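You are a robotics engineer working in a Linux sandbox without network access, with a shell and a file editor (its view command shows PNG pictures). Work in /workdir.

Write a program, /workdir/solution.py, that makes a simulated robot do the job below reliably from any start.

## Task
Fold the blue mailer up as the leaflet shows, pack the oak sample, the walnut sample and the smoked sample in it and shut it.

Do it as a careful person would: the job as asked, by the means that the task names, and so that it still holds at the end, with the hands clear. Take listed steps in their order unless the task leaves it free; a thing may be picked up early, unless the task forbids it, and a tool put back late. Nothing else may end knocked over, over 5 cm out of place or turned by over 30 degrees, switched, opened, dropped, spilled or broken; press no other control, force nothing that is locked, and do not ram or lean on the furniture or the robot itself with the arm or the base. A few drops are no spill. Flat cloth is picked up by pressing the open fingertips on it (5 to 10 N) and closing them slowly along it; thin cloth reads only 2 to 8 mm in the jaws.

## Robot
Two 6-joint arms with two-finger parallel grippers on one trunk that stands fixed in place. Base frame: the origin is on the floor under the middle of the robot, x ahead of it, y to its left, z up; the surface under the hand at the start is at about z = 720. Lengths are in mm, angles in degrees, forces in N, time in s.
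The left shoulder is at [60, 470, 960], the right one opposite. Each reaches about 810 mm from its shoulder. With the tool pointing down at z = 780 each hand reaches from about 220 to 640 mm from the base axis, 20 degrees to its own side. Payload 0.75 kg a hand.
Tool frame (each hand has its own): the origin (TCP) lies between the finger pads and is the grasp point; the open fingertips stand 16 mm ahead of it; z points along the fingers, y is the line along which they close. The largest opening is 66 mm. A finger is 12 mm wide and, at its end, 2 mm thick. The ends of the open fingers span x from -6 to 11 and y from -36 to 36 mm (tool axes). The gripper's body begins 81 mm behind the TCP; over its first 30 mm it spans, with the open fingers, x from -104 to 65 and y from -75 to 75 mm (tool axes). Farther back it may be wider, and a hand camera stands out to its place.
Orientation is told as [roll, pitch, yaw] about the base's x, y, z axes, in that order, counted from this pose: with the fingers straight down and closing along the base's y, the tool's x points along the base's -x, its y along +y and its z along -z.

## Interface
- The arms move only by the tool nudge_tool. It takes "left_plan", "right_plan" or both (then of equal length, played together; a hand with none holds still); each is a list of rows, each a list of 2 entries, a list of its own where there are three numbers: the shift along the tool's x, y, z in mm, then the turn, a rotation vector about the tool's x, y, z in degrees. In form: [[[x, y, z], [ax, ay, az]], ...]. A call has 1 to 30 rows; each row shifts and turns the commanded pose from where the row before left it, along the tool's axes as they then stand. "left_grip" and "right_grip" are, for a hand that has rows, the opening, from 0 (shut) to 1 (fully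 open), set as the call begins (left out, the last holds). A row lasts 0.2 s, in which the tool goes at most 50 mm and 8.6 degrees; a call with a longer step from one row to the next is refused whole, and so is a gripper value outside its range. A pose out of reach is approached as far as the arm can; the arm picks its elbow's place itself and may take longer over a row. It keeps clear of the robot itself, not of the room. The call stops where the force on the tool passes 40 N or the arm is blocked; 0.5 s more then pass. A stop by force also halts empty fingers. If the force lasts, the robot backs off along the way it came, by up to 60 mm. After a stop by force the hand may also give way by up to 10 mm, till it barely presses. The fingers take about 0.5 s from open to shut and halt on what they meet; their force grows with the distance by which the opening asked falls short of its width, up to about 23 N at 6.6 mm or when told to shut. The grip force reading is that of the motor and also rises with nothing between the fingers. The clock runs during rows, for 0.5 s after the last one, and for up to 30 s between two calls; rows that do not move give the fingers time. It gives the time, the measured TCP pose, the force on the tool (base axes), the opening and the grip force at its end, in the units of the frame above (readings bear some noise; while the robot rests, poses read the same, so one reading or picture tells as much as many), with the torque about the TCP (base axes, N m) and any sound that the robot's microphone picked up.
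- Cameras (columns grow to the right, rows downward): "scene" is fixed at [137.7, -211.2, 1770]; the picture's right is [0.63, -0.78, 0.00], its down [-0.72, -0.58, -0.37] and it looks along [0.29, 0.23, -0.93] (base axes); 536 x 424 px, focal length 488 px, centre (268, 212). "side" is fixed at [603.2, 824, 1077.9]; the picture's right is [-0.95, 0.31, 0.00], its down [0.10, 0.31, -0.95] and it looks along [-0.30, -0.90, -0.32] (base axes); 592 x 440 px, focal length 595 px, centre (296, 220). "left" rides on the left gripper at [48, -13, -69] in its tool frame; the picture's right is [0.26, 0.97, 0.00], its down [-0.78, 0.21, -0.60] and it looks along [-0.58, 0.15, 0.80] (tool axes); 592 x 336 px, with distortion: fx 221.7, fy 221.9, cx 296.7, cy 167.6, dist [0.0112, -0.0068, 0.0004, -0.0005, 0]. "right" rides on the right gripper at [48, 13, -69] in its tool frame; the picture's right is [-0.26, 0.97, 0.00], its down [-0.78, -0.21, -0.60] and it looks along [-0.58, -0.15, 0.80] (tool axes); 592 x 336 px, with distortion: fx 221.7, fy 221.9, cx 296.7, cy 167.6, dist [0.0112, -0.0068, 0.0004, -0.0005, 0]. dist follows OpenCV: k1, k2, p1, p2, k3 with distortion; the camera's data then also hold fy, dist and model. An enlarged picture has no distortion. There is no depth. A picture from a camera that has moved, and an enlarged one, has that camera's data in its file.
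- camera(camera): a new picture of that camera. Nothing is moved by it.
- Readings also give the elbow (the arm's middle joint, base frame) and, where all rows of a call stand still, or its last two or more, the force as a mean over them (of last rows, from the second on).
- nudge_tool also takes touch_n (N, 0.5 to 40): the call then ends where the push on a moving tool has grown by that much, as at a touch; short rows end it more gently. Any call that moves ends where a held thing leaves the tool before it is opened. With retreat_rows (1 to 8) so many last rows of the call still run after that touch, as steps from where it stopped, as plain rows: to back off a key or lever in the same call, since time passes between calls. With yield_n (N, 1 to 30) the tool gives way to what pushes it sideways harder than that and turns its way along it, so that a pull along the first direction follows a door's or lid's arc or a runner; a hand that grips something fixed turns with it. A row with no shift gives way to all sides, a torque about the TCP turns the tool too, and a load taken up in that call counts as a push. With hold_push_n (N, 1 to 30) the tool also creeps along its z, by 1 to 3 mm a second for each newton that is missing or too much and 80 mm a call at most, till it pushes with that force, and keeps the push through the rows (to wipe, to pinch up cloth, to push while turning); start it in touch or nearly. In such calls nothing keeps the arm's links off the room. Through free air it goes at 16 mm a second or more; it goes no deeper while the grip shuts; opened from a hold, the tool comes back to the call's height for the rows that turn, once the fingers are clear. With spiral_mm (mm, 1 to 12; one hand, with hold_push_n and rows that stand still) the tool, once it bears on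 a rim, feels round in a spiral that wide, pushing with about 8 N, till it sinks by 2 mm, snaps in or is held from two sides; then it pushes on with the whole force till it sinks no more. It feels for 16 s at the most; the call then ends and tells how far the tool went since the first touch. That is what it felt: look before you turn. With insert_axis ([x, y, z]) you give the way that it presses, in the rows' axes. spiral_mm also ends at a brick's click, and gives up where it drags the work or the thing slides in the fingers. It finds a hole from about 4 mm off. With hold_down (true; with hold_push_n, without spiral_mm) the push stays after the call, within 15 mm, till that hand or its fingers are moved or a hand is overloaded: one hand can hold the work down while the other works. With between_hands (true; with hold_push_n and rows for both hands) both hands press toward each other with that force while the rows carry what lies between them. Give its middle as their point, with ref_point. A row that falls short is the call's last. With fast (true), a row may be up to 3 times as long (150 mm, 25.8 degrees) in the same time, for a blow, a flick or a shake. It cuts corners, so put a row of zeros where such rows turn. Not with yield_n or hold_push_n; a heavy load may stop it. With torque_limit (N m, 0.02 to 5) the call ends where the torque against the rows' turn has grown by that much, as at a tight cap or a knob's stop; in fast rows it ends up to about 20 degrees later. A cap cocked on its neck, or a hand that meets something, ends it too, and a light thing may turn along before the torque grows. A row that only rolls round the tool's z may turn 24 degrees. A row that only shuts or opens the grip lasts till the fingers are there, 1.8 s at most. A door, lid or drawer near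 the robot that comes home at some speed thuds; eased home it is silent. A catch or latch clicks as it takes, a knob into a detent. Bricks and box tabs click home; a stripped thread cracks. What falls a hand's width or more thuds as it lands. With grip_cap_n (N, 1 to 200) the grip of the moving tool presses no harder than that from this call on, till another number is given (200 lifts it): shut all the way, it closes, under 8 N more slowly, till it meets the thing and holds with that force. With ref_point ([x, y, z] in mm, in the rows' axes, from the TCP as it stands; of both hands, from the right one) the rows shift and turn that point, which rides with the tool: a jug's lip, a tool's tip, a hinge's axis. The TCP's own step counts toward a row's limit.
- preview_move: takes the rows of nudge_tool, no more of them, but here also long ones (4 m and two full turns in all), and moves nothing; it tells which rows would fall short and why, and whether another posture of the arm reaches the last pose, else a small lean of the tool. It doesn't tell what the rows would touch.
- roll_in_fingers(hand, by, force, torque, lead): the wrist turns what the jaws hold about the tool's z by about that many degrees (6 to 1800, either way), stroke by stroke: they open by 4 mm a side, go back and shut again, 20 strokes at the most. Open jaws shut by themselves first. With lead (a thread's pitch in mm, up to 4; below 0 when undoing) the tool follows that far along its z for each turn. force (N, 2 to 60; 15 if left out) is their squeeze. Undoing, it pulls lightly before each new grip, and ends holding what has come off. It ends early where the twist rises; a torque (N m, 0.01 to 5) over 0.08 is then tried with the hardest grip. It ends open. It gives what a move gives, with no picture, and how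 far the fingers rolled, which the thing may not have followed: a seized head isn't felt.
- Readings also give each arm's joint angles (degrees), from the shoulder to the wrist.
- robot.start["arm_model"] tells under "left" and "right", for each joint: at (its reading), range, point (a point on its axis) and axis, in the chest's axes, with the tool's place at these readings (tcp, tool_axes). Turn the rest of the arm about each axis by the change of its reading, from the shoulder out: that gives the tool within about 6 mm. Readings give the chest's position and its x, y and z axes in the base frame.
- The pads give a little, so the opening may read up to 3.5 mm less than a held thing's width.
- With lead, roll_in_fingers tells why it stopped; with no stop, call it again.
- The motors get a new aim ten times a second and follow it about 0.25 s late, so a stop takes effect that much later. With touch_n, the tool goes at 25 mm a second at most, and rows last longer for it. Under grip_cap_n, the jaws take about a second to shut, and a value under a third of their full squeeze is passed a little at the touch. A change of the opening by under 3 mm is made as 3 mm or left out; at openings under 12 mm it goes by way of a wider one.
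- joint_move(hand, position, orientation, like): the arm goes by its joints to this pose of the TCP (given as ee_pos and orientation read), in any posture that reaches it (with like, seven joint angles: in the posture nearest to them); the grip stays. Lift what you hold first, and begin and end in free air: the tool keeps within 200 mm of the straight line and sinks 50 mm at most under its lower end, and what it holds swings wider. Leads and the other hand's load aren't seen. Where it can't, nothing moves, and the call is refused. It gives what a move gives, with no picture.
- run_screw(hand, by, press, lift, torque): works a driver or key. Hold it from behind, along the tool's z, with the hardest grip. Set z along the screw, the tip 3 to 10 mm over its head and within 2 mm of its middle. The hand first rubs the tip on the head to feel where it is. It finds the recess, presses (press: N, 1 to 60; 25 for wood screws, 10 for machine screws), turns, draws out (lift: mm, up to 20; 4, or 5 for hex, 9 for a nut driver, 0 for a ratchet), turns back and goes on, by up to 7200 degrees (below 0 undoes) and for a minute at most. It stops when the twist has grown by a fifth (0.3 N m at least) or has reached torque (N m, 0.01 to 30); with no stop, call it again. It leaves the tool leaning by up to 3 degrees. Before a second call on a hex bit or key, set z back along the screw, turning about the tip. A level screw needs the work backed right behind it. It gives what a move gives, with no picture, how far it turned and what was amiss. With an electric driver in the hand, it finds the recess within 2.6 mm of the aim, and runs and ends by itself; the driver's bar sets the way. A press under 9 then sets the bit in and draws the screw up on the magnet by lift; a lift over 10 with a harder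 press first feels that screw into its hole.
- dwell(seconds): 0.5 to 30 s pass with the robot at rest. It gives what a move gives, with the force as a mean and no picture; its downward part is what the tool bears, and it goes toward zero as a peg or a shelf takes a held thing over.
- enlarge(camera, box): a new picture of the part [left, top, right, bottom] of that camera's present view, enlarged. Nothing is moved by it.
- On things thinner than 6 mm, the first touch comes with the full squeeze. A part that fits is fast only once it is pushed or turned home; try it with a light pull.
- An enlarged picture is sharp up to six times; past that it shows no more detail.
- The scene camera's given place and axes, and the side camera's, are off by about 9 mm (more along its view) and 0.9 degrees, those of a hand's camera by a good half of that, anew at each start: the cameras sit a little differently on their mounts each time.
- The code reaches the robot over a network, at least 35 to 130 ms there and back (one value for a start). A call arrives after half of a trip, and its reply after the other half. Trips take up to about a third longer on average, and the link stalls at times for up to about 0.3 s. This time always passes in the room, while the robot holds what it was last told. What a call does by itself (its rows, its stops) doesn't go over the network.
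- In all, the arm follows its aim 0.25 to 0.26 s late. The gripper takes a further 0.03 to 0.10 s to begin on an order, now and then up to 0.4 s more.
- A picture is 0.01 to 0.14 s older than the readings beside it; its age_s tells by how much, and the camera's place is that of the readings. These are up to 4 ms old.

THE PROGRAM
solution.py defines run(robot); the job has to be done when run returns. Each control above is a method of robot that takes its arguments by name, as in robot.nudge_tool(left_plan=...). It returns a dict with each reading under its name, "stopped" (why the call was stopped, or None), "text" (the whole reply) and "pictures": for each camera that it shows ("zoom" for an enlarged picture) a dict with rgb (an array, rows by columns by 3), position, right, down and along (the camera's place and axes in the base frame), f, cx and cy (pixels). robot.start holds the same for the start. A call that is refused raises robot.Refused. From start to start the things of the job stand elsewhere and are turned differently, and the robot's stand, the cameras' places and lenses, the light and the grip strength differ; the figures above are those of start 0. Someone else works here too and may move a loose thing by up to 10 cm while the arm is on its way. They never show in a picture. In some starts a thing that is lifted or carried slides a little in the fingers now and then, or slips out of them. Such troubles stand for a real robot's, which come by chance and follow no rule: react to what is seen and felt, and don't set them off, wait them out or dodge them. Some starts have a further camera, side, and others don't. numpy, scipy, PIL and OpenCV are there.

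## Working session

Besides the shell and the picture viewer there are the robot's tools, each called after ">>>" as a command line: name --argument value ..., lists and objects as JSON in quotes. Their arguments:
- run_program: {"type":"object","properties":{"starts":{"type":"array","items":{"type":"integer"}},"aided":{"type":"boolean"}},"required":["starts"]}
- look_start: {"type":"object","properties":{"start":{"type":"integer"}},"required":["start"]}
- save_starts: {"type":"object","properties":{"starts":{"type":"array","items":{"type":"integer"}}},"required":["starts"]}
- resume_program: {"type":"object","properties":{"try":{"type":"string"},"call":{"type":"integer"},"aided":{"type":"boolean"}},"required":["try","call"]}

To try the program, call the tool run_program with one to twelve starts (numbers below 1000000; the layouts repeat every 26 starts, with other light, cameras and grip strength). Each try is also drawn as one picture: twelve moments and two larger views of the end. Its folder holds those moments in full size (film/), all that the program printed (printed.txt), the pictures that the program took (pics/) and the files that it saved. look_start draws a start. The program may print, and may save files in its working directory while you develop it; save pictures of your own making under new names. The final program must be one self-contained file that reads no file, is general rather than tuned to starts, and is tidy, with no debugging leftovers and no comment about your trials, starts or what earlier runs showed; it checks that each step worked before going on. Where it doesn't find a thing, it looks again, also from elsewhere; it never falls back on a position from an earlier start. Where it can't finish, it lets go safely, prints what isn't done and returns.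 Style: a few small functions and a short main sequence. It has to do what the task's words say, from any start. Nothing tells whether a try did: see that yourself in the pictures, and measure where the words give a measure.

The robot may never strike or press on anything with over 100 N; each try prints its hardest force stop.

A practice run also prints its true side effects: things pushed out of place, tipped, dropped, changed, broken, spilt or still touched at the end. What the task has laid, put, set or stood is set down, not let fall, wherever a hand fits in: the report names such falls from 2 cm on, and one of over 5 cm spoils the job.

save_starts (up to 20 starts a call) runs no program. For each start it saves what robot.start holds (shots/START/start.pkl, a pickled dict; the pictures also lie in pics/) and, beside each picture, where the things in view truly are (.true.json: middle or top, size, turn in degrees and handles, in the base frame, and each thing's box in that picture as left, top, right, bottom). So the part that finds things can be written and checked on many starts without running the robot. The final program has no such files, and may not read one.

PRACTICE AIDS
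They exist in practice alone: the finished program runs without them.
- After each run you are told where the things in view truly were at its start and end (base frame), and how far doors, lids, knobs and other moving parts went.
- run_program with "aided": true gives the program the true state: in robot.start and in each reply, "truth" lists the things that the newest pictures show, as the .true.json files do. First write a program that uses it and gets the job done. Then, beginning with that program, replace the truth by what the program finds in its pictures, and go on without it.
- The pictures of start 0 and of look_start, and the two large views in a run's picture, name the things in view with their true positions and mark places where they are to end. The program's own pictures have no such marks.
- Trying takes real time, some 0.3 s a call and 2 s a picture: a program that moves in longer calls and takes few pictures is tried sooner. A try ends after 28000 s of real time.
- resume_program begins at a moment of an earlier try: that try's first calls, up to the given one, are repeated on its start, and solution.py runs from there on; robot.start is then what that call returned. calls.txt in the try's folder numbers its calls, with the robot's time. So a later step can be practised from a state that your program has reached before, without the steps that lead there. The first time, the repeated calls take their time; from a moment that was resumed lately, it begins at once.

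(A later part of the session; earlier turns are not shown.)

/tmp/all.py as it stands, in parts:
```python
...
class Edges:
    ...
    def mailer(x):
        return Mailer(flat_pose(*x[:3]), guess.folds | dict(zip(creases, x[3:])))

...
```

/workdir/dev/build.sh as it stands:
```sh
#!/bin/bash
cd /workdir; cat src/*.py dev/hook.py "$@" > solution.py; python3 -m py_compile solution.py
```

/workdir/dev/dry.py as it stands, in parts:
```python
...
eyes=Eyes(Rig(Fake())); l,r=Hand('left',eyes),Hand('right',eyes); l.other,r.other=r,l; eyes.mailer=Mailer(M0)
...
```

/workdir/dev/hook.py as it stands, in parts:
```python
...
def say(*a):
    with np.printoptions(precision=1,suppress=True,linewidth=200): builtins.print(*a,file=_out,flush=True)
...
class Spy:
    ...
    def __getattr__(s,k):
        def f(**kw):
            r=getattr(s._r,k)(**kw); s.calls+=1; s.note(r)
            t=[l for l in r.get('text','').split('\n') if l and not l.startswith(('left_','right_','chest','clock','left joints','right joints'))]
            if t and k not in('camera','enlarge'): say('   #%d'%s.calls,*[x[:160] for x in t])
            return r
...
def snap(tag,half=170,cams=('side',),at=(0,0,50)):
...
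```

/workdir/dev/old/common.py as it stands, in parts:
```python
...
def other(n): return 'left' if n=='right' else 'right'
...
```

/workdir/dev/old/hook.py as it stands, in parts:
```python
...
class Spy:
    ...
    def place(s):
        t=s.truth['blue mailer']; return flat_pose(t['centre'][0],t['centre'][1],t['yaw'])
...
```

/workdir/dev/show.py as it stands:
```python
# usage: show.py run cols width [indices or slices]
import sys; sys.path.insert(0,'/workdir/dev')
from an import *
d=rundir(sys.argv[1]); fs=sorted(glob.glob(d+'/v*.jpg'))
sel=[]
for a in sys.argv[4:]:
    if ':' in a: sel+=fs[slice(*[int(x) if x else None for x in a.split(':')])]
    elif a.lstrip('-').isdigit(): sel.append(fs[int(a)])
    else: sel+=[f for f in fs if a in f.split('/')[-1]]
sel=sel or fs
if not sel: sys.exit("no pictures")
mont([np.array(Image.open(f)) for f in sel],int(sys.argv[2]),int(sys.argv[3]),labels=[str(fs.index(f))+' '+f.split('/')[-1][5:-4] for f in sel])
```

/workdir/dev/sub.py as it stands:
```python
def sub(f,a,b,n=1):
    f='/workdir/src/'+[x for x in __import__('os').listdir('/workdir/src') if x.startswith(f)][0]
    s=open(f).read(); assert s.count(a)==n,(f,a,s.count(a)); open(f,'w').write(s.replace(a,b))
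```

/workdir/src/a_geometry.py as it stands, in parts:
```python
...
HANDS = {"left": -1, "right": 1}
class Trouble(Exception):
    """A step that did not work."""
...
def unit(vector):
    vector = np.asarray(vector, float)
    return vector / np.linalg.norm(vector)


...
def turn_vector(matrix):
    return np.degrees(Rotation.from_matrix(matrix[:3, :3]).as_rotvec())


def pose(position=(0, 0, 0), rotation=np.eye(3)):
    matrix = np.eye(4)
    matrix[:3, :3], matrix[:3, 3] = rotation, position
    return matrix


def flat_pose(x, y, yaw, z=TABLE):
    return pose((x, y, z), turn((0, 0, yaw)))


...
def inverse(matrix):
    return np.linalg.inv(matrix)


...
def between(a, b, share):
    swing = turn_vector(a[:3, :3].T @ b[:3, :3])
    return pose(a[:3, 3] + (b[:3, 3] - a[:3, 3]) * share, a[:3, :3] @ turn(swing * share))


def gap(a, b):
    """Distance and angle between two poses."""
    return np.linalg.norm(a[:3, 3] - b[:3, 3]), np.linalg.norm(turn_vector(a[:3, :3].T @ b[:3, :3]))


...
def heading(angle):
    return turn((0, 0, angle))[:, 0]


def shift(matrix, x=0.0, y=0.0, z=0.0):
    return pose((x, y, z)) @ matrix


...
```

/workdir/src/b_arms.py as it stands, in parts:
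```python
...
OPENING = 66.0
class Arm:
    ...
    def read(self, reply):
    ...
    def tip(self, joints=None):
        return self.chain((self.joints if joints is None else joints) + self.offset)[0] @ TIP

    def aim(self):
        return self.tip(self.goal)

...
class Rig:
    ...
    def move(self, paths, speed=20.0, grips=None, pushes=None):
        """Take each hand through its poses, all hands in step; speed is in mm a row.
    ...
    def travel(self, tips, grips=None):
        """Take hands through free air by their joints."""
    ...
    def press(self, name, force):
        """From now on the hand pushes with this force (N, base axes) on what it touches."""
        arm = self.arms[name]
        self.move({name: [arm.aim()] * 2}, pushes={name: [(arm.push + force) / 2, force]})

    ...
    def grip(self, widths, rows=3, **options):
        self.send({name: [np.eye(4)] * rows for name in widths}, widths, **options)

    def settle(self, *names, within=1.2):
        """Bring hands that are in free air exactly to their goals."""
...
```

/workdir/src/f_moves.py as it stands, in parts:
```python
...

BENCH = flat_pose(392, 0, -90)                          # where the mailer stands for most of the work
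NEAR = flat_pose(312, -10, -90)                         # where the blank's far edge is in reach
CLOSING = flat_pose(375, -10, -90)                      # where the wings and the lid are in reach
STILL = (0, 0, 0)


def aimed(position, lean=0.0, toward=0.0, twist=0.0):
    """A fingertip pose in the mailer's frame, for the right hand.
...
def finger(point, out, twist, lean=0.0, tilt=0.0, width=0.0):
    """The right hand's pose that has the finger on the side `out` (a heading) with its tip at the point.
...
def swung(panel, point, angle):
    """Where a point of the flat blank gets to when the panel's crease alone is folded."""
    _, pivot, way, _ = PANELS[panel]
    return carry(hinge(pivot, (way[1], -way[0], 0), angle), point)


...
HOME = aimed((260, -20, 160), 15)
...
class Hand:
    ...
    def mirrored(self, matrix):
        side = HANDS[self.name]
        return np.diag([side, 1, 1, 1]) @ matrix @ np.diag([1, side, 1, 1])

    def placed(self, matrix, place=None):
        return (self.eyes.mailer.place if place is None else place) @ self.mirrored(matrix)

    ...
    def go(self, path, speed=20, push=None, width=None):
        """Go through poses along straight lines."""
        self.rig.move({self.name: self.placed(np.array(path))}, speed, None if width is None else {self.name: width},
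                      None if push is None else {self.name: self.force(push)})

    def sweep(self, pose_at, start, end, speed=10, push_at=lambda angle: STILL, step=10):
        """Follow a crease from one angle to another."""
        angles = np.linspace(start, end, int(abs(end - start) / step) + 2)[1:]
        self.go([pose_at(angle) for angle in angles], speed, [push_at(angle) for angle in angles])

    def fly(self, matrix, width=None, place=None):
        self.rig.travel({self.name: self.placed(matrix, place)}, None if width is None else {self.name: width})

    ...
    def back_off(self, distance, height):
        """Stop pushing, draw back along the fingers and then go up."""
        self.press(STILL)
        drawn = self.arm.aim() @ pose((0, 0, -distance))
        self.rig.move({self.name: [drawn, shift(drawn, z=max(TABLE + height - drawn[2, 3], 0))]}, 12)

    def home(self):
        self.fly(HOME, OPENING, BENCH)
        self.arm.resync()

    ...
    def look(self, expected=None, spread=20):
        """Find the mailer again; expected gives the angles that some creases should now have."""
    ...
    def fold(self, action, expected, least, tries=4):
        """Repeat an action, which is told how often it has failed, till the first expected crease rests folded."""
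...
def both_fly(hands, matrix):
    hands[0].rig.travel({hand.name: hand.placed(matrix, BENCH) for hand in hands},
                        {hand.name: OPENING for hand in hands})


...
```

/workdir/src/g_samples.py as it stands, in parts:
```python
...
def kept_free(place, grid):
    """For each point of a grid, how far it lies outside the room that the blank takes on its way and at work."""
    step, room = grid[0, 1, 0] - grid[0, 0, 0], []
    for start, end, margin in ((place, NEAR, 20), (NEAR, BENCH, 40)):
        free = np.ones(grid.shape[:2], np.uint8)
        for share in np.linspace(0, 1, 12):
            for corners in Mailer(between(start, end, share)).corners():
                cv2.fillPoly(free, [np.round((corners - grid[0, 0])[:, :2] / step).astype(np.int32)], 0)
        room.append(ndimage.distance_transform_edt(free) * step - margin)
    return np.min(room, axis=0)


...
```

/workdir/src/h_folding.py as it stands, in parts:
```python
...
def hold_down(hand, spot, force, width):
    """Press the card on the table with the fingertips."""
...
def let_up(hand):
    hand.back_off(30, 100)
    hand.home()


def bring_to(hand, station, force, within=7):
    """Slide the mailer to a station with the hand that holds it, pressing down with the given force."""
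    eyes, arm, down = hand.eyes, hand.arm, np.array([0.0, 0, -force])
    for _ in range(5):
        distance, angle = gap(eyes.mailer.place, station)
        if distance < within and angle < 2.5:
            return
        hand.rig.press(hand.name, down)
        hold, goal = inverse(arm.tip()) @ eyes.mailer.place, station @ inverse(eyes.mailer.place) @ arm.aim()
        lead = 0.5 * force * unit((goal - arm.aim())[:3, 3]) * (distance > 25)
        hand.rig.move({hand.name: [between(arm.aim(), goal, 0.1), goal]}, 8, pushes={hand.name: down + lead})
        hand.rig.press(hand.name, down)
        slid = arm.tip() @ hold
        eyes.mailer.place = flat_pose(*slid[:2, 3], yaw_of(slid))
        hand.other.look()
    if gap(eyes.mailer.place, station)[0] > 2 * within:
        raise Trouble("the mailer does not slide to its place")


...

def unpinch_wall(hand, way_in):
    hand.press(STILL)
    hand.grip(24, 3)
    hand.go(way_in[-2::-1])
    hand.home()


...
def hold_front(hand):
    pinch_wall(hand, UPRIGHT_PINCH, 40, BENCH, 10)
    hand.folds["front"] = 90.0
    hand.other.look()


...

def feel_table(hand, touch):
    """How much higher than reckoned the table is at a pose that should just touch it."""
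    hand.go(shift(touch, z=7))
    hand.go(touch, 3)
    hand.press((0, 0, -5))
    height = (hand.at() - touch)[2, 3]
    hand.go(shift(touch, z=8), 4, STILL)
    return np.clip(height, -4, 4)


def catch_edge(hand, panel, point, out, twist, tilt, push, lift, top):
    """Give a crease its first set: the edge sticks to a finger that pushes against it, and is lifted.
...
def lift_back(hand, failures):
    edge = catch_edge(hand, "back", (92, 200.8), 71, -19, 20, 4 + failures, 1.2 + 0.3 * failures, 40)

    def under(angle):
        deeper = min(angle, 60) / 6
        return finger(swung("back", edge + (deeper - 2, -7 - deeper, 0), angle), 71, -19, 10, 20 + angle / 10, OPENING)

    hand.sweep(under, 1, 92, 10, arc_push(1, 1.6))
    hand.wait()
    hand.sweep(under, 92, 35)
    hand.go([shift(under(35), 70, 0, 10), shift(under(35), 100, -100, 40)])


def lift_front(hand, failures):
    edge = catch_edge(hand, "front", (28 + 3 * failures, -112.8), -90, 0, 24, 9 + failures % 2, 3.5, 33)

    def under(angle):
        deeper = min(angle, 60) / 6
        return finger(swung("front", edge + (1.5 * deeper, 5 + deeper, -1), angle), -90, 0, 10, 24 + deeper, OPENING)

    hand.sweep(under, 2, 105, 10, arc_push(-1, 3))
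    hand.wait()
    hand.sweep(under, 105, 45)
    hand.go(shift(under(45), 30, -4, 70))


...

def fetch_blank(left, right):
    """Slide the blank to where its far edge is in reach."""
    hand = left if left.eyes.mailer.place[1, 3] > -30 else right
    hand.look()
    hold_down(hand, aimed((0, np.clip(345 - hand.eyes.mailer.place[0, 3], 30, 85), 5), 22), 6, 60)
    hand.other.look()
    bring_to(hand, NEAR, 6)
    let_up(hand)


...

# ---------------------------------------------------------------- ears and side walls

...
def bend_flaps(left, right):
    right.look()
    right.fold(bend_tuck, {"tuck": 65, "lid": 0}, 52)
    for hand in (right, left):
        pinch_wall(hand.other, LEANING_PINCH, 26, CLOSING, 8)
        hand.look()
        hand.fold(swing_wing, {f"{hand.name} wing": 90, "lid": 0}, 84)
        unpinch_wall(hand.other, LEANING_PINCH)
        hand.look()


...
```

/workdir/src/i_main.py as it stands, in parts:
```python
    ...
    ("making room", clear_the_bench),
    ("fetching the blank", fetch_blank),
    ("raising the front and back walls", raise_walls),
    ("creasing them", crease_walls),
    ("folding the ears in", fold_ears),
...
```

```bash
cd /workdir; R=$(ls runs|tail -1); cut -c1-200 runs/$R/log.txt; python3 dev/show.py ${R:0:3} 6 320 0:6 7:13
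```

```text
felt 0.542082807303176
   above err [-0.4 -0.4  1.3] rot [ 0.1  0.2 -0. ] F [0.2 0.5 3.9]
   landed err [0.4 0.4 1.6] rot [-0.2 -0.1  0. ] F [-3.6 -6.   4.5]
#253 snap landed T(393,5,-90.0 tilt 0) bw=37
   butted err [-0.9  0.8  1.6] rot [ 0.2 -0.1  0.2] F [-15.   -6.9   4.9]
#255 snap butted T(393,5,-89.0 tilt 0) bw=37
   a7 err [13.7 37.1 10.8] rot [ 1.3 -1.9 -3.6] F [ 1.3 -0.7 -5.4]
#257 snap a7 T(394,5,-89.0 tilt 0) bw=37
   a14 err [10.  37.7 13.1] rot [ 1.7 -2.3 -3.1] F [ 0.6  2.  -5.3]
#259 snap a14 T(394,5,-89.0 tilt 0) bw=37
   a21 err [10.5 37.1  9.3] rot [ 1.8 -2.2 -3.3] F [-1.3  0.9 -5.4]
#261 snap a21 T(394,5,-89.0 tilt 0) bw=37
   a28 err [12.2 35.9  8.2] rot [ 1.2 -2.3 -2.8] F [-0.8  0.8 -5.1]
#263 snap a28 T(394,5,-89.0 tilt 0) bw=37
#268 t480 look ok E(399,1,-90.0) back=35 lid=3 tuck=11 rw=9 ro=2 rt=-4 | 475/507 0.6s front 162/169
           T(394,5,-89.0 tilt 0) bw=37
felt 0.5528661687795182
   above err [0.3 0.8 0.1] rot [-0.  -0.1 -0.1] F [-2.7 -3.7  2.9]
   landed err [-0.7  1.1  1. ] rot [ 0.  -0.1  0.1] F [-4.  -3.9  3.9]
#281 snap landed T(394,6,-89.0 tilt 0) bw=37
   #282 stops so far: 1, the hardest at 40 N stopped in row 4 (left hand): the force on the tool passed its limit at 40 N (the readings are from after the stop); the commanded pose is now the measured
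   #283 stops so far: 1, the hardest at 40 N
   #284 stops so far: 1, the hardest at 40 N
   #285 stops so far: 1, the hardest at 40 N
   #286 stops so far: 1, the hardest at 40 N
   #287 stops so far: 1, the hardest at 40 N
   #288 stops so far: 1, the hardest at 40 N
   #289 stops so far: 1, the hardest at 40 N
   #290 stops so far: 1, the hardest at 40 N
   #291 stops so far: 1, the hardest at 40 N
   #292 stops so far: 1, the hardest at 40 N
   #293 stops so far: 1, the hardest at 40 N
   #294 stops so far: 1, the hardest at 40 N
PRINT Stopped, because stopped in row 4 (left hand): the force on the tool passed its limit at 40 N (the readings are from after the stop); the commanded pose is now the measured one. Not done: dev
== end #294 t525 real 39
```

View /workdir/dev/a.png

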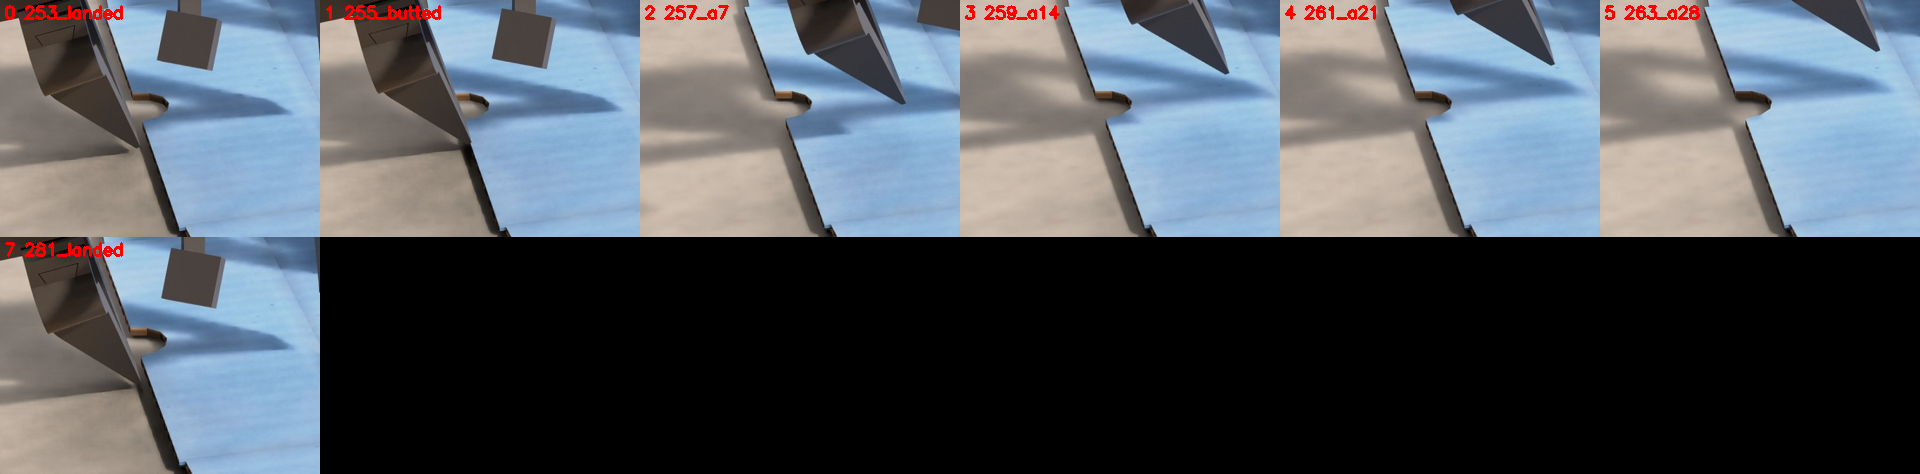

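```bash
cd /workdir; sed -i "s/if l and not l.startswith(('left_'/if l and not l.startswith(('stops so far','left_'/" dev/hook.py; cat > dev/x.py <<'EOF'
RESUME=(45,240,18); NEXT=99
def err(h,tag,half=40,at=(28,-112,10),pic=True):
    say('  ',tag,'err',(h.at()-h.mirrored(inverse(h.eyes.mailer.place)@h.arm.aim()))[:3,3],'rot',turn_vector(h.arm.tip()[:3,:3]@h.arm.aim()[:3,:3].T),'F',h.arm.force,h.other.arm.force)
    if pic: snap(tag,half,at=at)
def FIRST(left,hand):
  for push in (8,):
    panel,point,out,twist,tilt,lift,top="front",(28,-112.8),-90,0,24,3.5,33
    def at(spot, angle=0):
        return finger(swung(panel, spot, angle), out, twist, 10, tilt, OPENING)
    outward, edge = heading(out), np.array([*point, 0.0])
    hand.fly(at(edge + 6 * outward + (0, 0, 70)), OPENING)
    hand.go(at(edge + 6 * outward + (0, 0, 7)))
    hand.settle(); err(hand,'above',pic=False)
    hand.go(at(edge + 6 * outward), 3); hand.press((0,0,-4)); err(hand,'landed')
    edge[2]+=(hand.at()-at(edge))[2,3]
    hand.go(at(edge), 1, -push * outward-(0,0,2)); err(hand,'butted')
    def grab(angle):
        force = (0, 0, lift * min(angle / 10, 1)) - push * outward
        return swung(panel, edge + force, angle) - swung(panel, edge, angle)
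    a0=0
    for a in (3,7,14,21,28,35,42):
        hand.sweep(partial(at, edge), a0, a, 4, grab, 7); err(hand,'a%d'%a); a0=a
    hand.go(at(edge,42),4,STILL); hand.go(at(edge+20*outward,35)); hand.home(); hand.look({'front':5})
EOF
dev/build.sh dev/x.py
```

```text
(no output)
```

>>> resume_program --try "045_start18" --call 240 --aided true

```text
start 18: the program ran to its end; ended at 480 s after 31 calls; force stops 0; side effects: post box is still touched; picture: runs/047_start18/film.png
truly, at the start (base frame, mm): blue mailer middle [254.0, 89.0, 721.0], turned -70.0 degrees; oak sample middle [411.0, 356.0, 728.0], turned -113.0 degrees; blue mailer inside top [258.0, 90.0, 723.0], turned -70.0 degrees; walnut sample middle [551.0, 177.0, 728.0], turned -48.0 degrees; smoked sample middle [455.0, -254.0, 728.0], turned -71.0 degrees; blue mailer left lid wing middle [374.0, 237.0, 721.0], turned to 0.0 degrees (shut 90.0, open 0.0); blue mailer left back ear middle [294.0, 217.0, 721.0], turned to 0.0 degrees (shut 90.0, open 0.0); blue mailer lid middle [407.0, 143.0, 721.0], turned to -0.0 degrees (shut 90.0, open 0.0); blue mailer tuck flap middle [479.0, 169.0, 721.0], turned to -0.0 degrees (shut 90.0, open 0.0); blue mailer right back ear middle [366.0, 14.0, 721.0], turned to 0.0 degrees (shut 90.0, open 0.0); blue mailer right wall top middle [306.0, -55.0, 721.0], turned to -0.0 degrees (shut 90.0, open 0.0); blue mailer back wall middle [332.0, 116.0, 721.0], turned to -0.0 degrees (shut 90.0, open 0.0); blue mailer right outer wall middle [294.0, -24.0, 721.0], turned to -0.0 degrees (shut 90.0, open 0.0); blue mailer right inner wall middle [317.0, -87.0, 721.0], turned to -0.0 degrees (shut 90.0, open 0.0); blue mailer left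 outer wall middle [214.0, 201.0, 721.0], turned to -0.0 degrees (shut 90.0, open 0.0); blue mailer left wall top middle [203.0, 232.0, 721.0], turned to -0.0 degrees (shut 90.0, open 0.0)
truly, at the end (base frame, mm): blue mailer middle [394.0, 6.0, 721.0], turned -89.0 degrees; oak sample middle [411.0, 356.0, 728.0], turned -113.0 degrees; blue mailer inside top [398.0, 6.0, 723.0], turned -89.0 degrees; walnut sample middle [553.0, 285.0, 728.0], turned 26.0 degrees; smoked sample middle [546.0, -213.0, 728.0], turned 0.0 degrees; blue mailer back wall middle [470.0, 7.0, 740.0], turned to 37.1 degrees (shut 90.0, open 0.0); blue mailer left back ear middle [468.0, 114.0, 739.0], turned to 0.3 degrees (shut 90.0, open 0.0); blue mailer front wall middle [314.0, 5.0, 730.0], turned to 17.0 degrees (shut 90.0, open 0.0); blue mailer left outer wall middle [393.0, 125.0, 722.0], turned to 0.0 degrees (shut 90.0, open 0.0); blue mailer lid middle [534.0, 7.0, 789.0], turned to 0.2 degrees (shut 90.0, open 0.0); blue mailer right back ear middle [470.0, -101.0, 739.0], turned to 0.1 degrees (shut 90.0, open 0.0); blue mailer right outer wall middle [396.0, -113.0, 722.0], turned to 0.1 degrees (shut 90.0, open 0.0); blue mailer left front ear middle [314.0, 112.0, 730.0], turned to 0.0 degrees (shut 90.0, open 0.0); blue mailer left wall top middle [392.0, 159.0, 722.0], turned to 0.0 degrees (shut 90.0, open 0.0); blue mailer left lid wing middle [533.0, 107.0, 789.0], turned to 0.2 degrees (shut 90.0, open 0.0); blue mailer right front ear middle [316.0, -103.0, 730.0], turned to 0.0 degrees (shut 90.0, open 0.0)
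truly, parts that move: blue mailer left lid wing turns from 90 (shut) to 0 (open) degrees: 0 at the start, 0 to 0.2 on the way, 0.2 at the end; blue mailer left back ear turns from 90 (shut) to 0 (open) degrees: 0 at the start, 0 to 0.3 on the way, 0.3 at the end; blue mailer lid turns from 90 (shut) to 0 (open) degrees: -0 at the start, -0 to 0.2 on the way, 0.2 at the end; blue mailer tuck flap turns from 90 (shut) to 0 (open) degrees: -0 at the start, -0 to -0 on the way, -0 at the end; blue mailer right back ear turns from 90 (shut) to 0 (open) degrees: 0 at the start, 0 to 0.1 on the way, 0.1 at the end; blue mailer right wall top turns from 90 (shut) to 0 (open) degrees: -0 at the start, -0 to -0 on the way, -0 at the end; blue mailer back wall turns from 90 (shut) to 0 (open) degrees: -0 at the start, -0 to 37.1 on the way, 37.1 at the end; blue mailer right outer wall turns from 90 (shut) to 0 (open) degrees: -0 at the start, -0 to 0.1 on the way, 0.1 at the end
The mailer is folded, packed and shut.
```

```bash
cd /workdir; R=$(ls runs|tail -1); cut -c1-200 runs/$R/log.txt; python3 dev/show.py ${R:0:3} 5 380 0:9
```

```text
   above err [-0.4 -1.  -0.2] rot [ 0.4  0.3 -0.1] F [0.3 2.1 2.1] [ 3.3 -1.9 27. ]
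   landed err [-0.8  1.6  1.2] rot [ 0.2 -0.4 -0.1] F [-2.  -5.5  7.9] [ 3.5 -2.1 25.6]
#250 snap landed T(393,5,-90.0 tilt 0) bw=37
   butted err [ 2.3  0.7 -0.6] rot [-0.4  0.2  0.1] F [-14.4  -8.6   6.8] [ 2.8 -3.1 26. ]
#252 snap butted T(393,5,-90.0 tilt 0) bw=37
   a3 err [ 2.7  1.6 -2.7] rot [-0.6 -0.   0.2] F [-7.2  2.7 -9.4] [ 3.9 -3.  25.7]
#254 snap a3 T(394,5,-89.0 tilt 0) bw=37
   a7 err [ 2.5  1.8 -2.5] rot [-0.6 -0.2  0.4] F [-8.1  1.8 -8.6] [ 3.3 -2.6 26.2]
#256 snap a7 T(394,5,-89.0 tilt 0) bw=37 fw=5
   a14 err [ 2.1  1.6 -2.1] rot [-0.4 -0.3  0.5] F [ -8.3  -0.4 -10.1] [ 3.6 -2.3 26.6]
#258 snap a14 T(394,5,-89.0 tilt 0) bw=37 fw=12
   a21 err [ 2.1  1.5 -1.9] rot [-0.3 -0.3  0.3] F [-9.9 -1.  -9. ] [ 2.6 -2.9 26.4]
#260 snap a21 T(394,6,-89.0 tilt 0) bw=37 fw=20
   a28 err [ 2.3  1.8 -0.3] rot [-0.1 -0.2  0.1] F [-10.7  -0.8  -6.3] [ 3.7 -3.3 26.4]
#262 snap a28 T(394,6,-89.0 tilt 0) bw=37 fw=28
   a35 err [ 2.   1.7 -0.4] rot [-0.3 -0.5  0.5] F [-10.2  -0.8  -4.1] [ 3.7 -3.2 26.2]
#264 snap a35 T(394,6,-89.0 tilt 0) bw=37 fw=35
   a42 err [2.2 2.6 1.1] rot [-0.1 -0.7  0.6] F [-11.2  -1.5  -1.6] [ 3.4 -3.2 26. ]
#266 snap a42 T(394,6,-89.0 tilt 0) bw=37 fw=44
#271 t480 look ok E(399,1,-90.1) front=15 back=35 lid=3 tuck=11 rw=9 ro=2 rt=-5 | 450/508 0.6s front 142/173
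           T(394,6,-89.0 tilt 0) bw=37 fw=17
PRINT The mailer is folded, packed and shut.
== end #271 t480 real 20
```

View /workdir/dev/a.png

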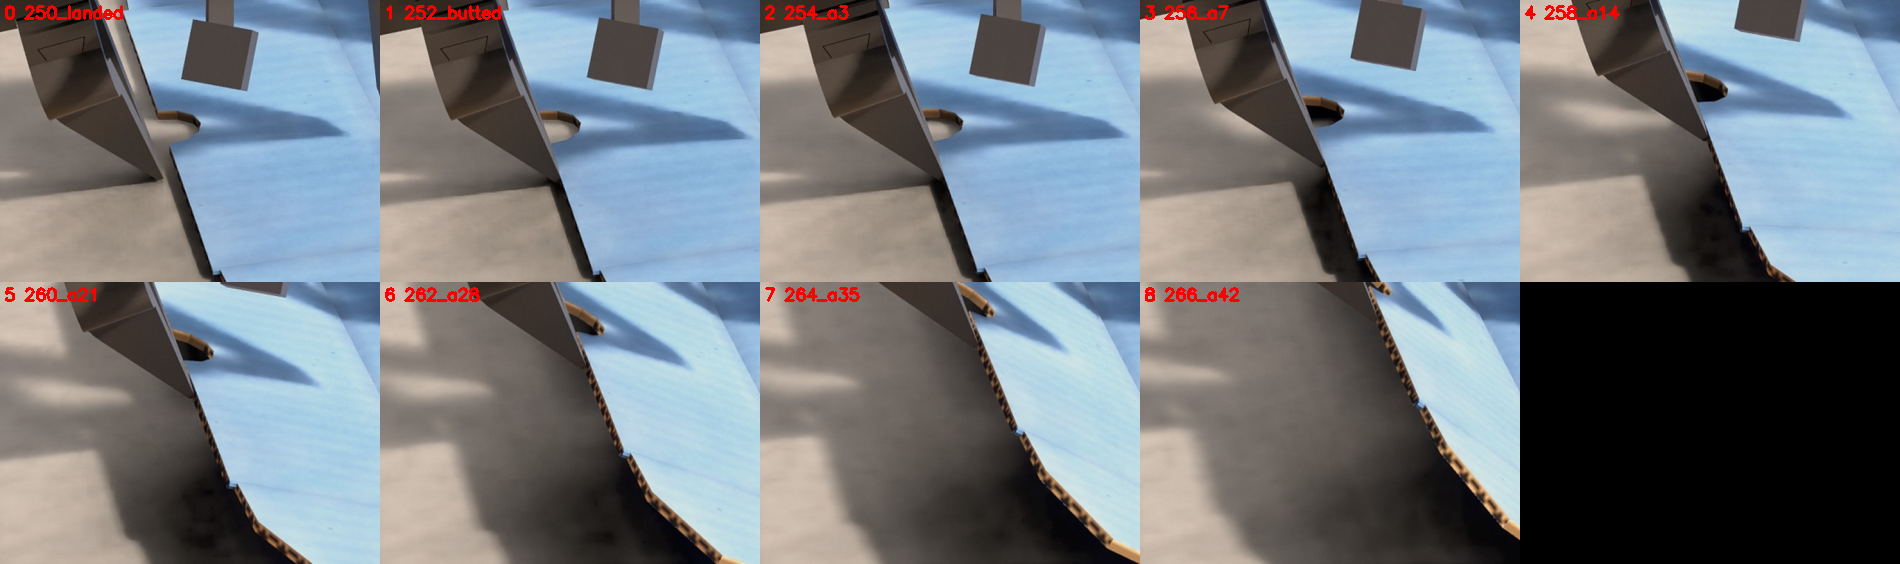

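```bash
cd /workdir; python3 - <<'EOF'
import sys; sys.path.insert(0,'dev')
from sub import sub
sub('f','''BENCH = flat_pose(392, 0, -90)                          # where the mailer stands for most of the work
NEAR = flat_pose(312, -10, -90)                         # where the blank's far edge is in reach
CLOSING = flat_pose(375, -10, -90)                      # where the wings and the lid are in reach
''','''NEAR = flat_pose(312, -10, -90)                         # where the blank's far edge is in reach
FAR = flat_pose(396, -5, -90)                           # where its near edge is clear of the robot's stand
BENCH = flat_pose(375, -5, -90)                         # where the mailer stands for the rest of the work
''')
sub('g','((place, NEAR, 20), (NEAR, BENCH, 40))','((place, NEAR, 20), (NEAR, FAR, 40))')
s=open('src/h_folding.py').read()
a=s.index('def bring_to'); b=s.index('def unpinch_wall')
s=s[:a]+'''def stands_at(mailer, station):
    distance, angle = gap(mailer.place, station)
    return distance < 10 and angle < 2.5


def slide(left, right, station, spot):
    """Slide the blank to a station, with a fingertip of each hand on it."""
    def tips(place, height=0.0):
        return {hand.name: pose(hand.placed(aimed((*spot, 5.5 + height)), place)[:3, 3],
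                                hand.placed(aimed(STILL, 25), BENCH)[:3, :3]) for hand in (left, right)}

    rig, down = left.rig, np.array([0, 0, -5.0])
    for _ in range(4):
        right.look()
        start = right.eyes.mailer.place
        if stands_at(right.eyes.mailer, station):
            return
        marks = [tips(between(start, station, share)) for share in np.linspace(0, 1, 9)]
        paths = {name: np.array([mark[name] for mark in marks]) for name in HANDS}
        leads = {name: [down + 2 * unit(step) for step in np.diff(path[:, :3, 3], axis=0)]
                 for name, path in paths.items()}
        rig.travel(tips(start, 70), dict.fromkeys(HANDS, 0))
        rig.move(tips(start, 8))
        rig.settle(*HANDS, within=2)
        rig.move(marks[0], 3)
        rig.move({name: path[[0, *range(9), -1]] for name, path in paths.items()}, 8,
                 pushes={name: [down, lead[0], *lead, down] for name, lead in leads.items()})
        rig.move({name: [path[-1], shift(path[-1], z=70)] for name, path in paths.items()}, 15,
                 pushes=dict.fromkeys(HANDS, STILL))
        right.eyes.mailer.place = station
        both_fly((left, right), HOME)
    raise Trouble("the blank does not slide to its place")


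def pinch_wall(hand, way_in, width, force):
    """Take the front wall between the fingers, bring the box to the bench and press it down there."""
    hand.fly(way_in[0], width)
    hand.go(way_in[1:-1])
    hand.settle()
    hand.go(way_in[-1], 8)
    hand.grip(0, 5)
    if not stands_at(hand.eyes.mailer, BENCH):
        hand.eyes.mailer.place = BENCH
        hand.go(way_in[-1], 6)
    hand.press((0, 0, -force))


'''+s[b:]
a=s.index('def feel_table'); b=s.index('    def grab(angle):')
s=s[:a]+'''def catch_edge(hand, panel, point, out, twist, tilt, push, lift):
    """Give a crease its first set: the edge sticks to a finger that pushes against it, and is lifted.

    The finger ends just over the table under the edge. Gives the point of the edge that it took.
    """
    def at(spot, angle=0):
        return finger(swung(panel, spot, angle), out, twist, 10, tilt, OPENING)

    outward, edge, top = heading(out), np.array([*point, 0.0]), 40
    hand.fly(at(edge + 7 * outward + (0, 0, 70)), OPENING)
    hand.go(at(edge + 7 * outward + (0, 0, 7)))
    hand.settle()
    hand.go(at(edge + 7 * outward), 3)
    hand.press((0, 0, -4))
    edge[2] = np.clip((hand.at() - at(edge))[2, 3], -4, 4)
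    hand.go(at(edge), 1, (0, 0, -2) - push * outward)

'''+s[b:]
a=s.index('def fetch_blank'); b=s.index('# ---------------------------------------------------------------- ears')
s=s[:a]+'''def raise_back(left, right):
    slide(left, right, NEAR, (75, np.clip(350 - left.eyes.mailer.place[0, 3], 10, 90)))
    hold_down(left, aimed((0, -20, 5), 30), 12, 60)
    right.look()
    right.fold(lift_back, {"back": 45}, 28, 6)
    let_up(left)


def raise_front(left, right):
    slide(left, right, FAR, (130, 0))
    hold_down(left, aimed((10, 26, 5.5), 36), 16, 36)
    right.look()
    right.fold(lift_front, {"front": 58}, 40, 6)
    let_up(left)


def crease_walls(left, right):
    slide(left, right, BENCH, (180, 0))
    hold_down(left, aimed((185, 0, 5), 30), 14, 60)
    right.look()
    right.fold(crease_front, {"front": 90, "left front ear": -20, "right front ear": -20}, 84)
    right.fold(crease_back, {"back": 88, "left back ear": -15, "right back ear": -15}, 83)
    let_up(left)


'''+s[b:]
s=s.replace('4 + failures, 1.2 + 0.3 * failures, 40)','4 + failures % 3, 1.2 + 0.3 * (failures % 3))').replace('(28 + 3 * failures, -112.8), -90, 0, 24, 9 + failures % 2, 3.5, 33)','(28 + 3 * failures, -112.8), -90, 0, 24, 8 + failures % 2, 3.5)')
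s=s.replace('UPRIGHT_PINCH, 40, BENCH, 10','UPRIGHT_PINCH, 40, 10').replace('26, CLOSING, 8','26, 8')
s=s.replace('''    hand.back_off(30, 100)
    hand.home()''','''    hand.press(STILL)
    hand.go(shift(hand.at(), z=6), 6)
    hand.back_off(30, 100)
    hand.home()''')
open('src/h_folding.py','w').write(s)
sub('i','''    ("fetching the blank", fetch_blank),
    ("raising the front and back walls", raise_walls),
''','''    ("raising the back wall", raise_back),
    ("raising the front wall", raise_front),
''')
EOF
sed -i '/^_bt=/d' dev/dry.py; python3 dev/dry.py 3 | cut -c1-180;  for k in 0 2 4 5 10 18 12; do echo "#### $k"; python3 dev/dry.py $k 2 2 2>&1 | grep -v '^==\|^end\|True True\|lift_back' | cut -c1-170; done
```

```text
== 0 cal 0s 0
True True
== 1 making room 145s 29
  pick smoked right [ 438. -160.   -4.] [ -0. -18.   0.]
  put [ 545. -220.  736.    0.]
== 2 raising the back wall 214s 52
raise_back>slide[rig.move({name: path[[0, *range(9), -1]] f] hands 26 D405/D405
raise_back>lift_back[hand.sweep(under, 1, 92, 10, arc_push(1, 1] hands 22 D405/f+
raise_back>lift_back[hand.sweep(under, 92, 35)] hands 23 D405/f+
== 3 raising the front wall 306s 82
lift_front>catch_edge[hand.fly(at(edge + 7 * outward + (0, 0, 70] hands 27 D405/f-
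lift_front>catch_edge[hand.sweep(partial(at, edge), 0, top, 4, g] hands 17 D405/rail
lift_front>catch_edge[hand.sweep(partial(at, edge), top, 15, 5, ] hands 18 D405/rail
lift_front>catch_edge[hand.go([at(edge + 14 * outward, 15), at(e] q5 13 right
lift_front>catch_edge[hand.go(at(edge - 5 * outward + (0, 0, 1.8] hands 27 D405/rail
raise_front>lift_front[hand.sweep(under, 2, 105, 10, arc_push(-1,] hands 19 D405/D405
raise_front>lift_front[hand.sweep(under, 105, 45)] hands 21 D405/D405
raise_front>lift_front[hand.go(shift(under(45), 30, -4, 70))] hands 28 D405/f-
== 4 creasing them 378s 110
crease_walls>crease_front[hand.go([shift(entry, z=45), entry], 15)] beam 15 rightrail
crease_walls>crease_back[hand.sweep(lambda angle: shut(angle, 62, 4] card 5 right rail/right wing
== 5 folding the ears in 488s 147
swing_ear>swing_flap[hand.sweep(pose_at, start, top, 6, push_at] card 2 right rail/right wing
swing_ear>swing_flap[hand.sweep(pose_at, top, 70)] card -1 right rail/right wing
swing_ear>swing_flap[hand.go([shift(pose_at(start), 55, 0, 10),] card 1 right D405/right wing
swing_ear>swing_flap[hand.sweep(pose_at, start, top, 6, push_at] card 3 right D405/tuck
swing_ear>swing_flap[hand.sweep(pose_at, top, 70)] card 6 right D405/tuck
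swing_ear>swing_flap[hand.sweep(pose_at, start, top, 6, push_at] card 2 left rail/left wing
swing_ear>swing_flap[hand.sweep(pose_at, top, 70)] card -1 left rail/left wing
swing_ear>swing_flap[hand.go([shift(pose_at(start), 55, 0, 10),] card 1 left D405/left wing
swing_ear>swing_flap[hand.sweep(pose_at, start, top, 6, push_at] card 3 left D405/tuck
swing_ear>swing_flap[hand.sweep(pose_at, top, 70)] card 6 left D405/tuck
== 6 making the side walls 647s 194
close_side>latch_side[hand.go(astride(85, 4, 0), 1, (0, 0, -8))] card 6 left cam/left wing
close_side>latch_side[hand.press(STILL)] card 6 left cam/left wing
grip>grip[self.send({name: [np.eye(4)] * rows for na] card 6 left cam/left wing
close_side>roll_side[hand.go([rolled(angle) for angle in (15, 3] card 5 right cam/right wing
close_side>roll_side[hand.go([rolled(90), astride(43, 48, 60, 8] card 5 right cam/right wing
close_side>latch_side[hand.go(astride(90 - width, height, width)] card 5 right cam/right wing
close_side>latch_side[hand.go(astride(90 - width, height, width)] card 4 right cam/right wing
close_side>latch_side[hand.go(astride(85, 14, 0), 2, width=0)] card 4 right cam/right wing
grip>grip[self.send({name: [np.eye(4)] * rows for na] card 4 right cam/right wing
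close_side>latch_side[hand.go(astride(85, 4, 0), 1, (0, 0, -8))] card 4 right cam/right wing
close_side>latch_side[hand.press(STILL)] card 4 right cam/right wing
close_side>latch_side[hand.go([astride(40, 14, 62), astride(40, ] card 5 right cam/right wing
close_side>latch_side[hand.go(astride(190, 120, 62), 30)] card 6 right cam/tuck
== 7 packing the oak sample 833s 270
  pick oak left [558. 467. -22.] [ -0. -18.   0.]
  put [378.  20. 739.   0.]
== 8 packing the walnut sample 899s 291
  pick walnut left [538. 367. 111.] [ -0. -18.   0.]
  put [378. -30. 739.   0.]
== 9 packing the smoked sample 959s 311
  pick smoked right [ 545. -220.    0.] [ -0. -18.   0.]
  put [378.  -5. 755.   0.]
== 10 bending the tuck flap and the wings 1012s 330
bend_flaps>pinch_wall[hand.go(way_in[-1], 8)] card 4 right rail/right wing
grip>grip[self.send({name: [np.eye(4)] * rows for na] card 4 right rail/right wing
bend_flaps>pinch_wall[hand.press((0, 0, -force))] card 4 right rail/right wing
bend_flaps>unpinch_wall[hand.press(STILL)] card 4 right rail/right wing
== 11 shutting the lid 1169s 379
shut_lid>crease_lid[hand.sweep(behind, start, top, 5, lambda a] card -12 right rail/tuck
shut_lid>crease_lid[hand.sweep(behind, top, 30, 6)] card -8 right rail/tuck
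shut_lid>tuck_in[hand.go(path, 3, (0, 0, -3))] card -4 right cam/tuck
shut_lid>tuck_in[hand.press((0, 0, -10))] card -4 right cam/tuck
shut_lid>tuck_in[hand.press(STILL)] card -4 right cam/tuck
shut_lid>tuck_in[hand.go(shift(path[-1], z=20), 2)] card -3 right cam/tuck
end 1264s 415
#### 0
#### 2
raise_back>slide[rig.travel(tips(start, 70), dict.fromkeys(] hands 27 D405/D405
raise_back>slide[rig.move({name: path[[0, *range(9), -1]] f] hands 25 D405/D405
#### 4
#### 5
#### 10
#### 18
#### 12
raise_back>slide[rig.travel(tips(start, 70), dict.fromkeys(] hands 23 D405/D405
raise_back>slide[rig.move(tips(start, 8))] hands 23 D405/D405
raise_back>slide[rig.move(marks[0], 3)] hands 23 D405/D405
raise_back>slide[rig.move({name: path[[0, *range(9), -1]] f] hands 23 D405/D405
```

```bash
cd /workdir; ls -l --time-style=full-iso runs/045_start*/start_* runs/045_start*/log.txt | awk '{print $7,$9}'; python3 - <<'EOF'
import sys; sys.path.insert(0,'dev')
from sub import sub
sub('h','''    right.fold(lift_front, {"front": 58}, 40, 6)
    let_up(left)


def crease_walls(left, right):
    slide(left, right, BENCH, (180, 0))
    hold_down(left, aimed((185, 0, 5), 30), 14, 60)
    right.look()
    right.fold(crease_front, {"front": 90, "left front ear": -20, "right front ear": -20}, 84)
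''','''    right.fold(lift_front, {"front": 58}, 40, 6)
    let_up(left)


def crease_walls(left, right):
    hold_down(left, aimed((185, 0, 5), 30), 14, 60)
    right.look()
    right.fold(crease_front, {"front": 90, "left front ear": -20, "right front ear": -20}, 84)
    let_up(left)
    slide(left, right, BENCH, (180, 0))
    hold_down(left, aimed((185, 0, 5), 30), 14, 60)
    right.look()
''')
EOF
echo "SNAP=True" > dev/x.py; dev/build.sh dev/x.py
```

```text
02:50:02.759941304 runs/045_start18/log.txt
02:43:03.898409923 runs/045_start18/start_1798339383898.pkl
02:45:50.369436222 runs/045_start3/log.txt
02:43:03.478141283 runs/045_start3/start_1798339383477.pkl
```

>>> run_program --starts '[3,18]' --aided true

```text
start 3: the program ran to its end; ended at 333 s after 149 calls; force stops 0; side effects: none; picture: runs/048_start3/film.png
truly, at the start (base frame, mm): blue mailer middle [357.0, 131.0, 721.0], turned -128.0 degrees; oak sample middle [558.0, 467.0, 728.0], turned 158.0 degrees; blue mailer inside top [360.0, 128.0, 723.0], turned -128.0 degrees; walnut sample middle [538.0, 367.0, 728.0], turned 111.0 degrees; smoked sample middle [438.0, -160.0, 728.0], turned -4.0 degrees; blue mailer right wall top middle [263.0, 10.0, 721.0], turned to -0.0 degrees (shut 90.0, open 0.0); blue mailer right outer wall middle [284.0, 37.0, 721.0], turned to -0.0 degrees (shut 90.0, open 0.0); blue mailer right inner wall middle [242.0, -15.0, 721.0], turned to -0.0 degrees (shut 90.0, open 0.0); blue mailer right back ear middle [354.0, -4.0, 721.0], turned to 0.0 degrees (shut 90.0, open 0.0); blue mailer right front ear middle [227.0, 96.0, 721.0], turned to -0.0 degrees (shut 90.0, open 0.0); blue mailer right lid wing middle [423.0, -48.0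, 721.0], turned to 0.0 degrees (shut 90.0, open 0.0); blue mailer back wall middle [422.0, 80.0, 721.0], turned to -0.0 degrees (shut 90.0, open 0.0); blue mailer left front ear middle [360.0, 265.0, 721.0], turned to -0.0 degrees (shut 90.0, open 0.0); blue mailer front wall middle [293.0, 181.0, 721.0], turned to 0.0 degrees (shut 90.0, open 0.0); blue mailer left outer wall middle [431.0, 224.0, 721.0], turned to -0.0 degrees (shut 90.0, open 0.0); blue mailer left wall top middle [452.0, 251.0, 721.0], turned to -0.0 degrees (shut 90.0, open 0.0)
truly, at the end (base frame, mm): blue mailer middle [311.0, -6.0, 722.0], turned -95.0 degrees; oak sample middle [558.0, 467.0, 728.0], turned 158.0 degrees; blue mailer inside top [315.0, -6.0, 723.0], turned -95.0 degrees; walnut sample middle [538.0, 367.0, 728.0], turned 111.0 degrees; smoked sample middle [544.0, -221.0, 728.0], turned 1.0 degrees; blue mailer left inner wall middle [326.0, 180.0, 722.0], turned to 0.0 degrees (shut 90.0, open 0.0); blue mailer right inner wall middle [296.0, -191.0, 722.0], turned to 0.1 degrees (shut 90.0, open 0.0); blue mailer left wall top middle [323.0, 147.0, 722.0], turned to 0.0 degrees (shut 90.0, open 0.0); blue mailer right wall top middle [299.0, -158.0, 722.0], turned to 0.4 degrees (shut 90.0, open 0.0); blue mailer left outer wall middle [320.0, 113.0, 722.0], turned to 0.0 degrees (shut 90.0, open 0.0); blue mailer right back ear middle [383.0, -119.0, 722.0], turned to 0.3 degrees (shut 90.0, open 0.0); blue mailer right outer wall middle [302.0, -124.0, 722.0], turned to 0.0 degrees (shut 90.0, open 0.0); blue mailer left back ear middle [400.0, 95.0, 722.0], turned to 0.1 degrees (shut 90.0, open 0.0); blue mailer right lid wing middle [465.0, -118.0, 722.0], turned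 to 0.1 degrees (shut 90.0, open 0.0); blue mailer left front ear middle [239.0, 108.0, 722.0], turned to 0.0 degrees (shut 90.0, open 0.0); blue mailer right front ear middle [222.0, -106.0, 722.0], turned to 0.0 degrees (shut 90.0, open 0.0)
truly, parts that move: blue mailer right wall top turns from 90 (shut) to 0 (open) degrees: -0 at the start, -0 to 0.4 on the way, 0.4 at the end; blue mailer right outer wall turns from 90 (shut) to 0 (open) degrees: -0 at the start, -0 to 0.1 on the way, 0 at the end; blue mailer right inner wall turns from 90 (shut) to 0 (open) degrees: -0 at the start, -0 to 0.1 on the way, 0.1 at the end; blue mailer right back ear turns from 90 (shut) to 0 (open) degrees: 0 at the start, 0 to 0.3 on the way, 0.3 at the end; blue mailer right front ear turns from 90 (shut) to 0 (open) degrees: -0 at the start, -0 to -0 on the way, 0 at the end; blue mailer right lid wing turns from 90 (shut) to 0 (open) degrees: 0 at the start, 0 to 0.1 on the way, 0.1 at the end; blue mailer back wall turns from 90 (shut) to 0 (open) degrees: -0 at the start, -0 to -0 on the way, -0 at the end; blue mailer left front ear turns from 90 (shut) to 0 (open) degrees: -0 at the start, -0 to -0 on the way, 0 at the end
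Stopped, because the blank does not slide to its place. Not done: raising the back wall; raising the front wall; creasing them; folding the ears in; making the side walls; packing the oak sample; packing the walnut sample; packing the smoked sample; bending the tuck flap and the wings; shutting the lid

start 18: the program ran to its end; ended at 986 s after 446 calls; force stops 0; side effects: none; picture: runs/048_start18/film.png
truly, at the start (base frame, mm): blue mailer middle [254.0, 89.0, 721.0], turned -70.0 degrees; oak sample middle [411.0, 356.0, 728.0], turned -113.0 degrees; blue mailer inside top [258.0, 90.0, 723.0], turned -70.0 degrees; walnut sample middle [551.0, 177.0, 728.0], turned -48.0 degrees; smoked sample middle [455.0, -254.0, 728.0], turned -71.0 degrees; blue mailer left lid wing middle [374.0, 237.0, 721.0], turned to 0.0 degrees (shut 90.0, open 0.0); blue mailer left back ear middle [294.0, 217.0, 721.0], turned to 0.0 degrees (shut 90.0, open 0.0); blue mailer lid middle [407.0, 143.0, 721.0], turned to -0.0 degrees (shut 90.0, open 0.0); blue mailer tuck flap middle [479.0, 169.0, 721.0], turned to -0.0 degrees (shut 90.0, open 0.0); blue mailer right back ear middle [366.0, 14.0, 721.0], turned to 0.0 degrees (shut 90.0, open 0.0); blue mailer right wall top middle [306.0, -55.0, 721.0], turned to -0.0 degrees (shut 90.0, open 0.0); blue mailer back wall middle [332.0, 116.0, 721.0], turned to -0.0 degrees (shut 90.0, open 0.0); blue mailer right outer wall middle [294.0, -24.0, 721.0], turned to -0.0 degrees (shut 90.0, open 0.0); blue mailer right inner wall middle [317.0, -87.0, 721.0], turned to -0.0 degrees (shut 90.0, open 0.0); blue mailer left outer wall middle [214.0, 201.0, 721.0], turned to -0.0 degrees (shut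 90.0, open 0.0); blue mailer left wall top middle [203.0, 232.0, 721.0], turned to -0.0 degrees (shut 90.0, open 0.0)
truly, at the end (base frame, mm): blue mailer middle [366.0, -4.0, 721.0], turned -89.0 degrees; oak sample middle [411.0, 356.0, 728.0], turned -113.0 degrees; blue mailer inside top [370.0, -4.0, 723.0], turned -89.0 degrees; walnut sample middle [558.0, 281.0, 728.0], turned 1.0 degrees; smoked sample middle [560.0, -274.0, 728.0], turned -49.0 degrees; blue mailer right inner wall middle [370.0, -190.0, 723.0], turned to 0.2 degrees (shut 90.0, open 0.0); blue mailer left inner wall middle [361.0, 182.0, 722.0], turned to 0.1 degrees (shut 90.0, open 0.0); blue mailer right lid wing middle [442.0, -101.0, 830.0], turned to 5.9 degrees (shut 90.0, open 0.0); blue mailer left lid wing middle [439.0, 97.0, 830.0], turned to 2.4 degrees (shut 90.0, open 0.0); blue mailer right wall top middle [369.0, -157.0, 722.0], turned to 0.9 degrees (shut 90.0, open 0.0); blue mailer left wall top middle [362.0, 149.0, 722.0], turned to -0.2 degrees (shut 90.0, open 0.0); blue mailer right front ear middle [338.0, -94.0, 751.0], turned to 78.4 degrees (shut 90.0, open 0.0); blue mailer left front ear middle [332.0, 89.0, 751.0], turned to 66.3 degrees (shut 90.0, open 0.0); blue mailer right outer wall middle [369.0, -123.0, 722.0], turned to 0.4 degrees (shut 90.0, open 0.0); blue mailer left outer wall middle [363.0, 115.0, 722.0], turned to 0.3 degrees (shut 90.0, open 0.0); blue mailer right back ear middle [404.0, -88.0, 755.0], turned to 90.1 degrees (shut 90.0, open 0.0)
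truly, parts that move: blue mailer left lid wing turns from 90 (shut) to 0 (open) degrees: 0 at the start, -0.8 to 17.4 on the way, 2.4 at the end; blue mailer left back ear turns from 90 (shut) to 0 (open) degrees: 0 at the start, -32.5 to 150.8 on the way, 87.8 at the end; blue mailer lid turns from 90 (shut) to 0 (open) degrees: -0 at the start, -1.8 to 13 on the way, 0.5 at the end; blue mailer tuck flap turns from 90 (shut) to 0 (open) degrees: -0 at the start, -0 to -0 on the way, -0 at the end; blue mailer right back ear turns from 90 (shut) to 0 (open) degrees: 0 at the start, -32.5 to 154.7 on the way, 90.1 at the end; blue mailer right wall top turns from 90 (shut) to 0 (open) degrees: -0 at the start, -0.1 to 1.2 on the way, 0.9 at the end; blue mailer back wall turns from 90 (shut) to 0 (open) degrees: -0 at the start, -0 to 149.5 on the way, 76.8 at the end; blue mailer right outer wall turns from 90 (shut) to 0 (open) degrees: -0 at the start, -0.1 to 0.6 on the way, 0.4 at the end
Stopped, because the back rests at 76 degrees. Not done: making the side walls; packing the oak sample; packing the walnut sample; packing the smoked sample; bending the tuck flap and the wings; shutting the lid
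```

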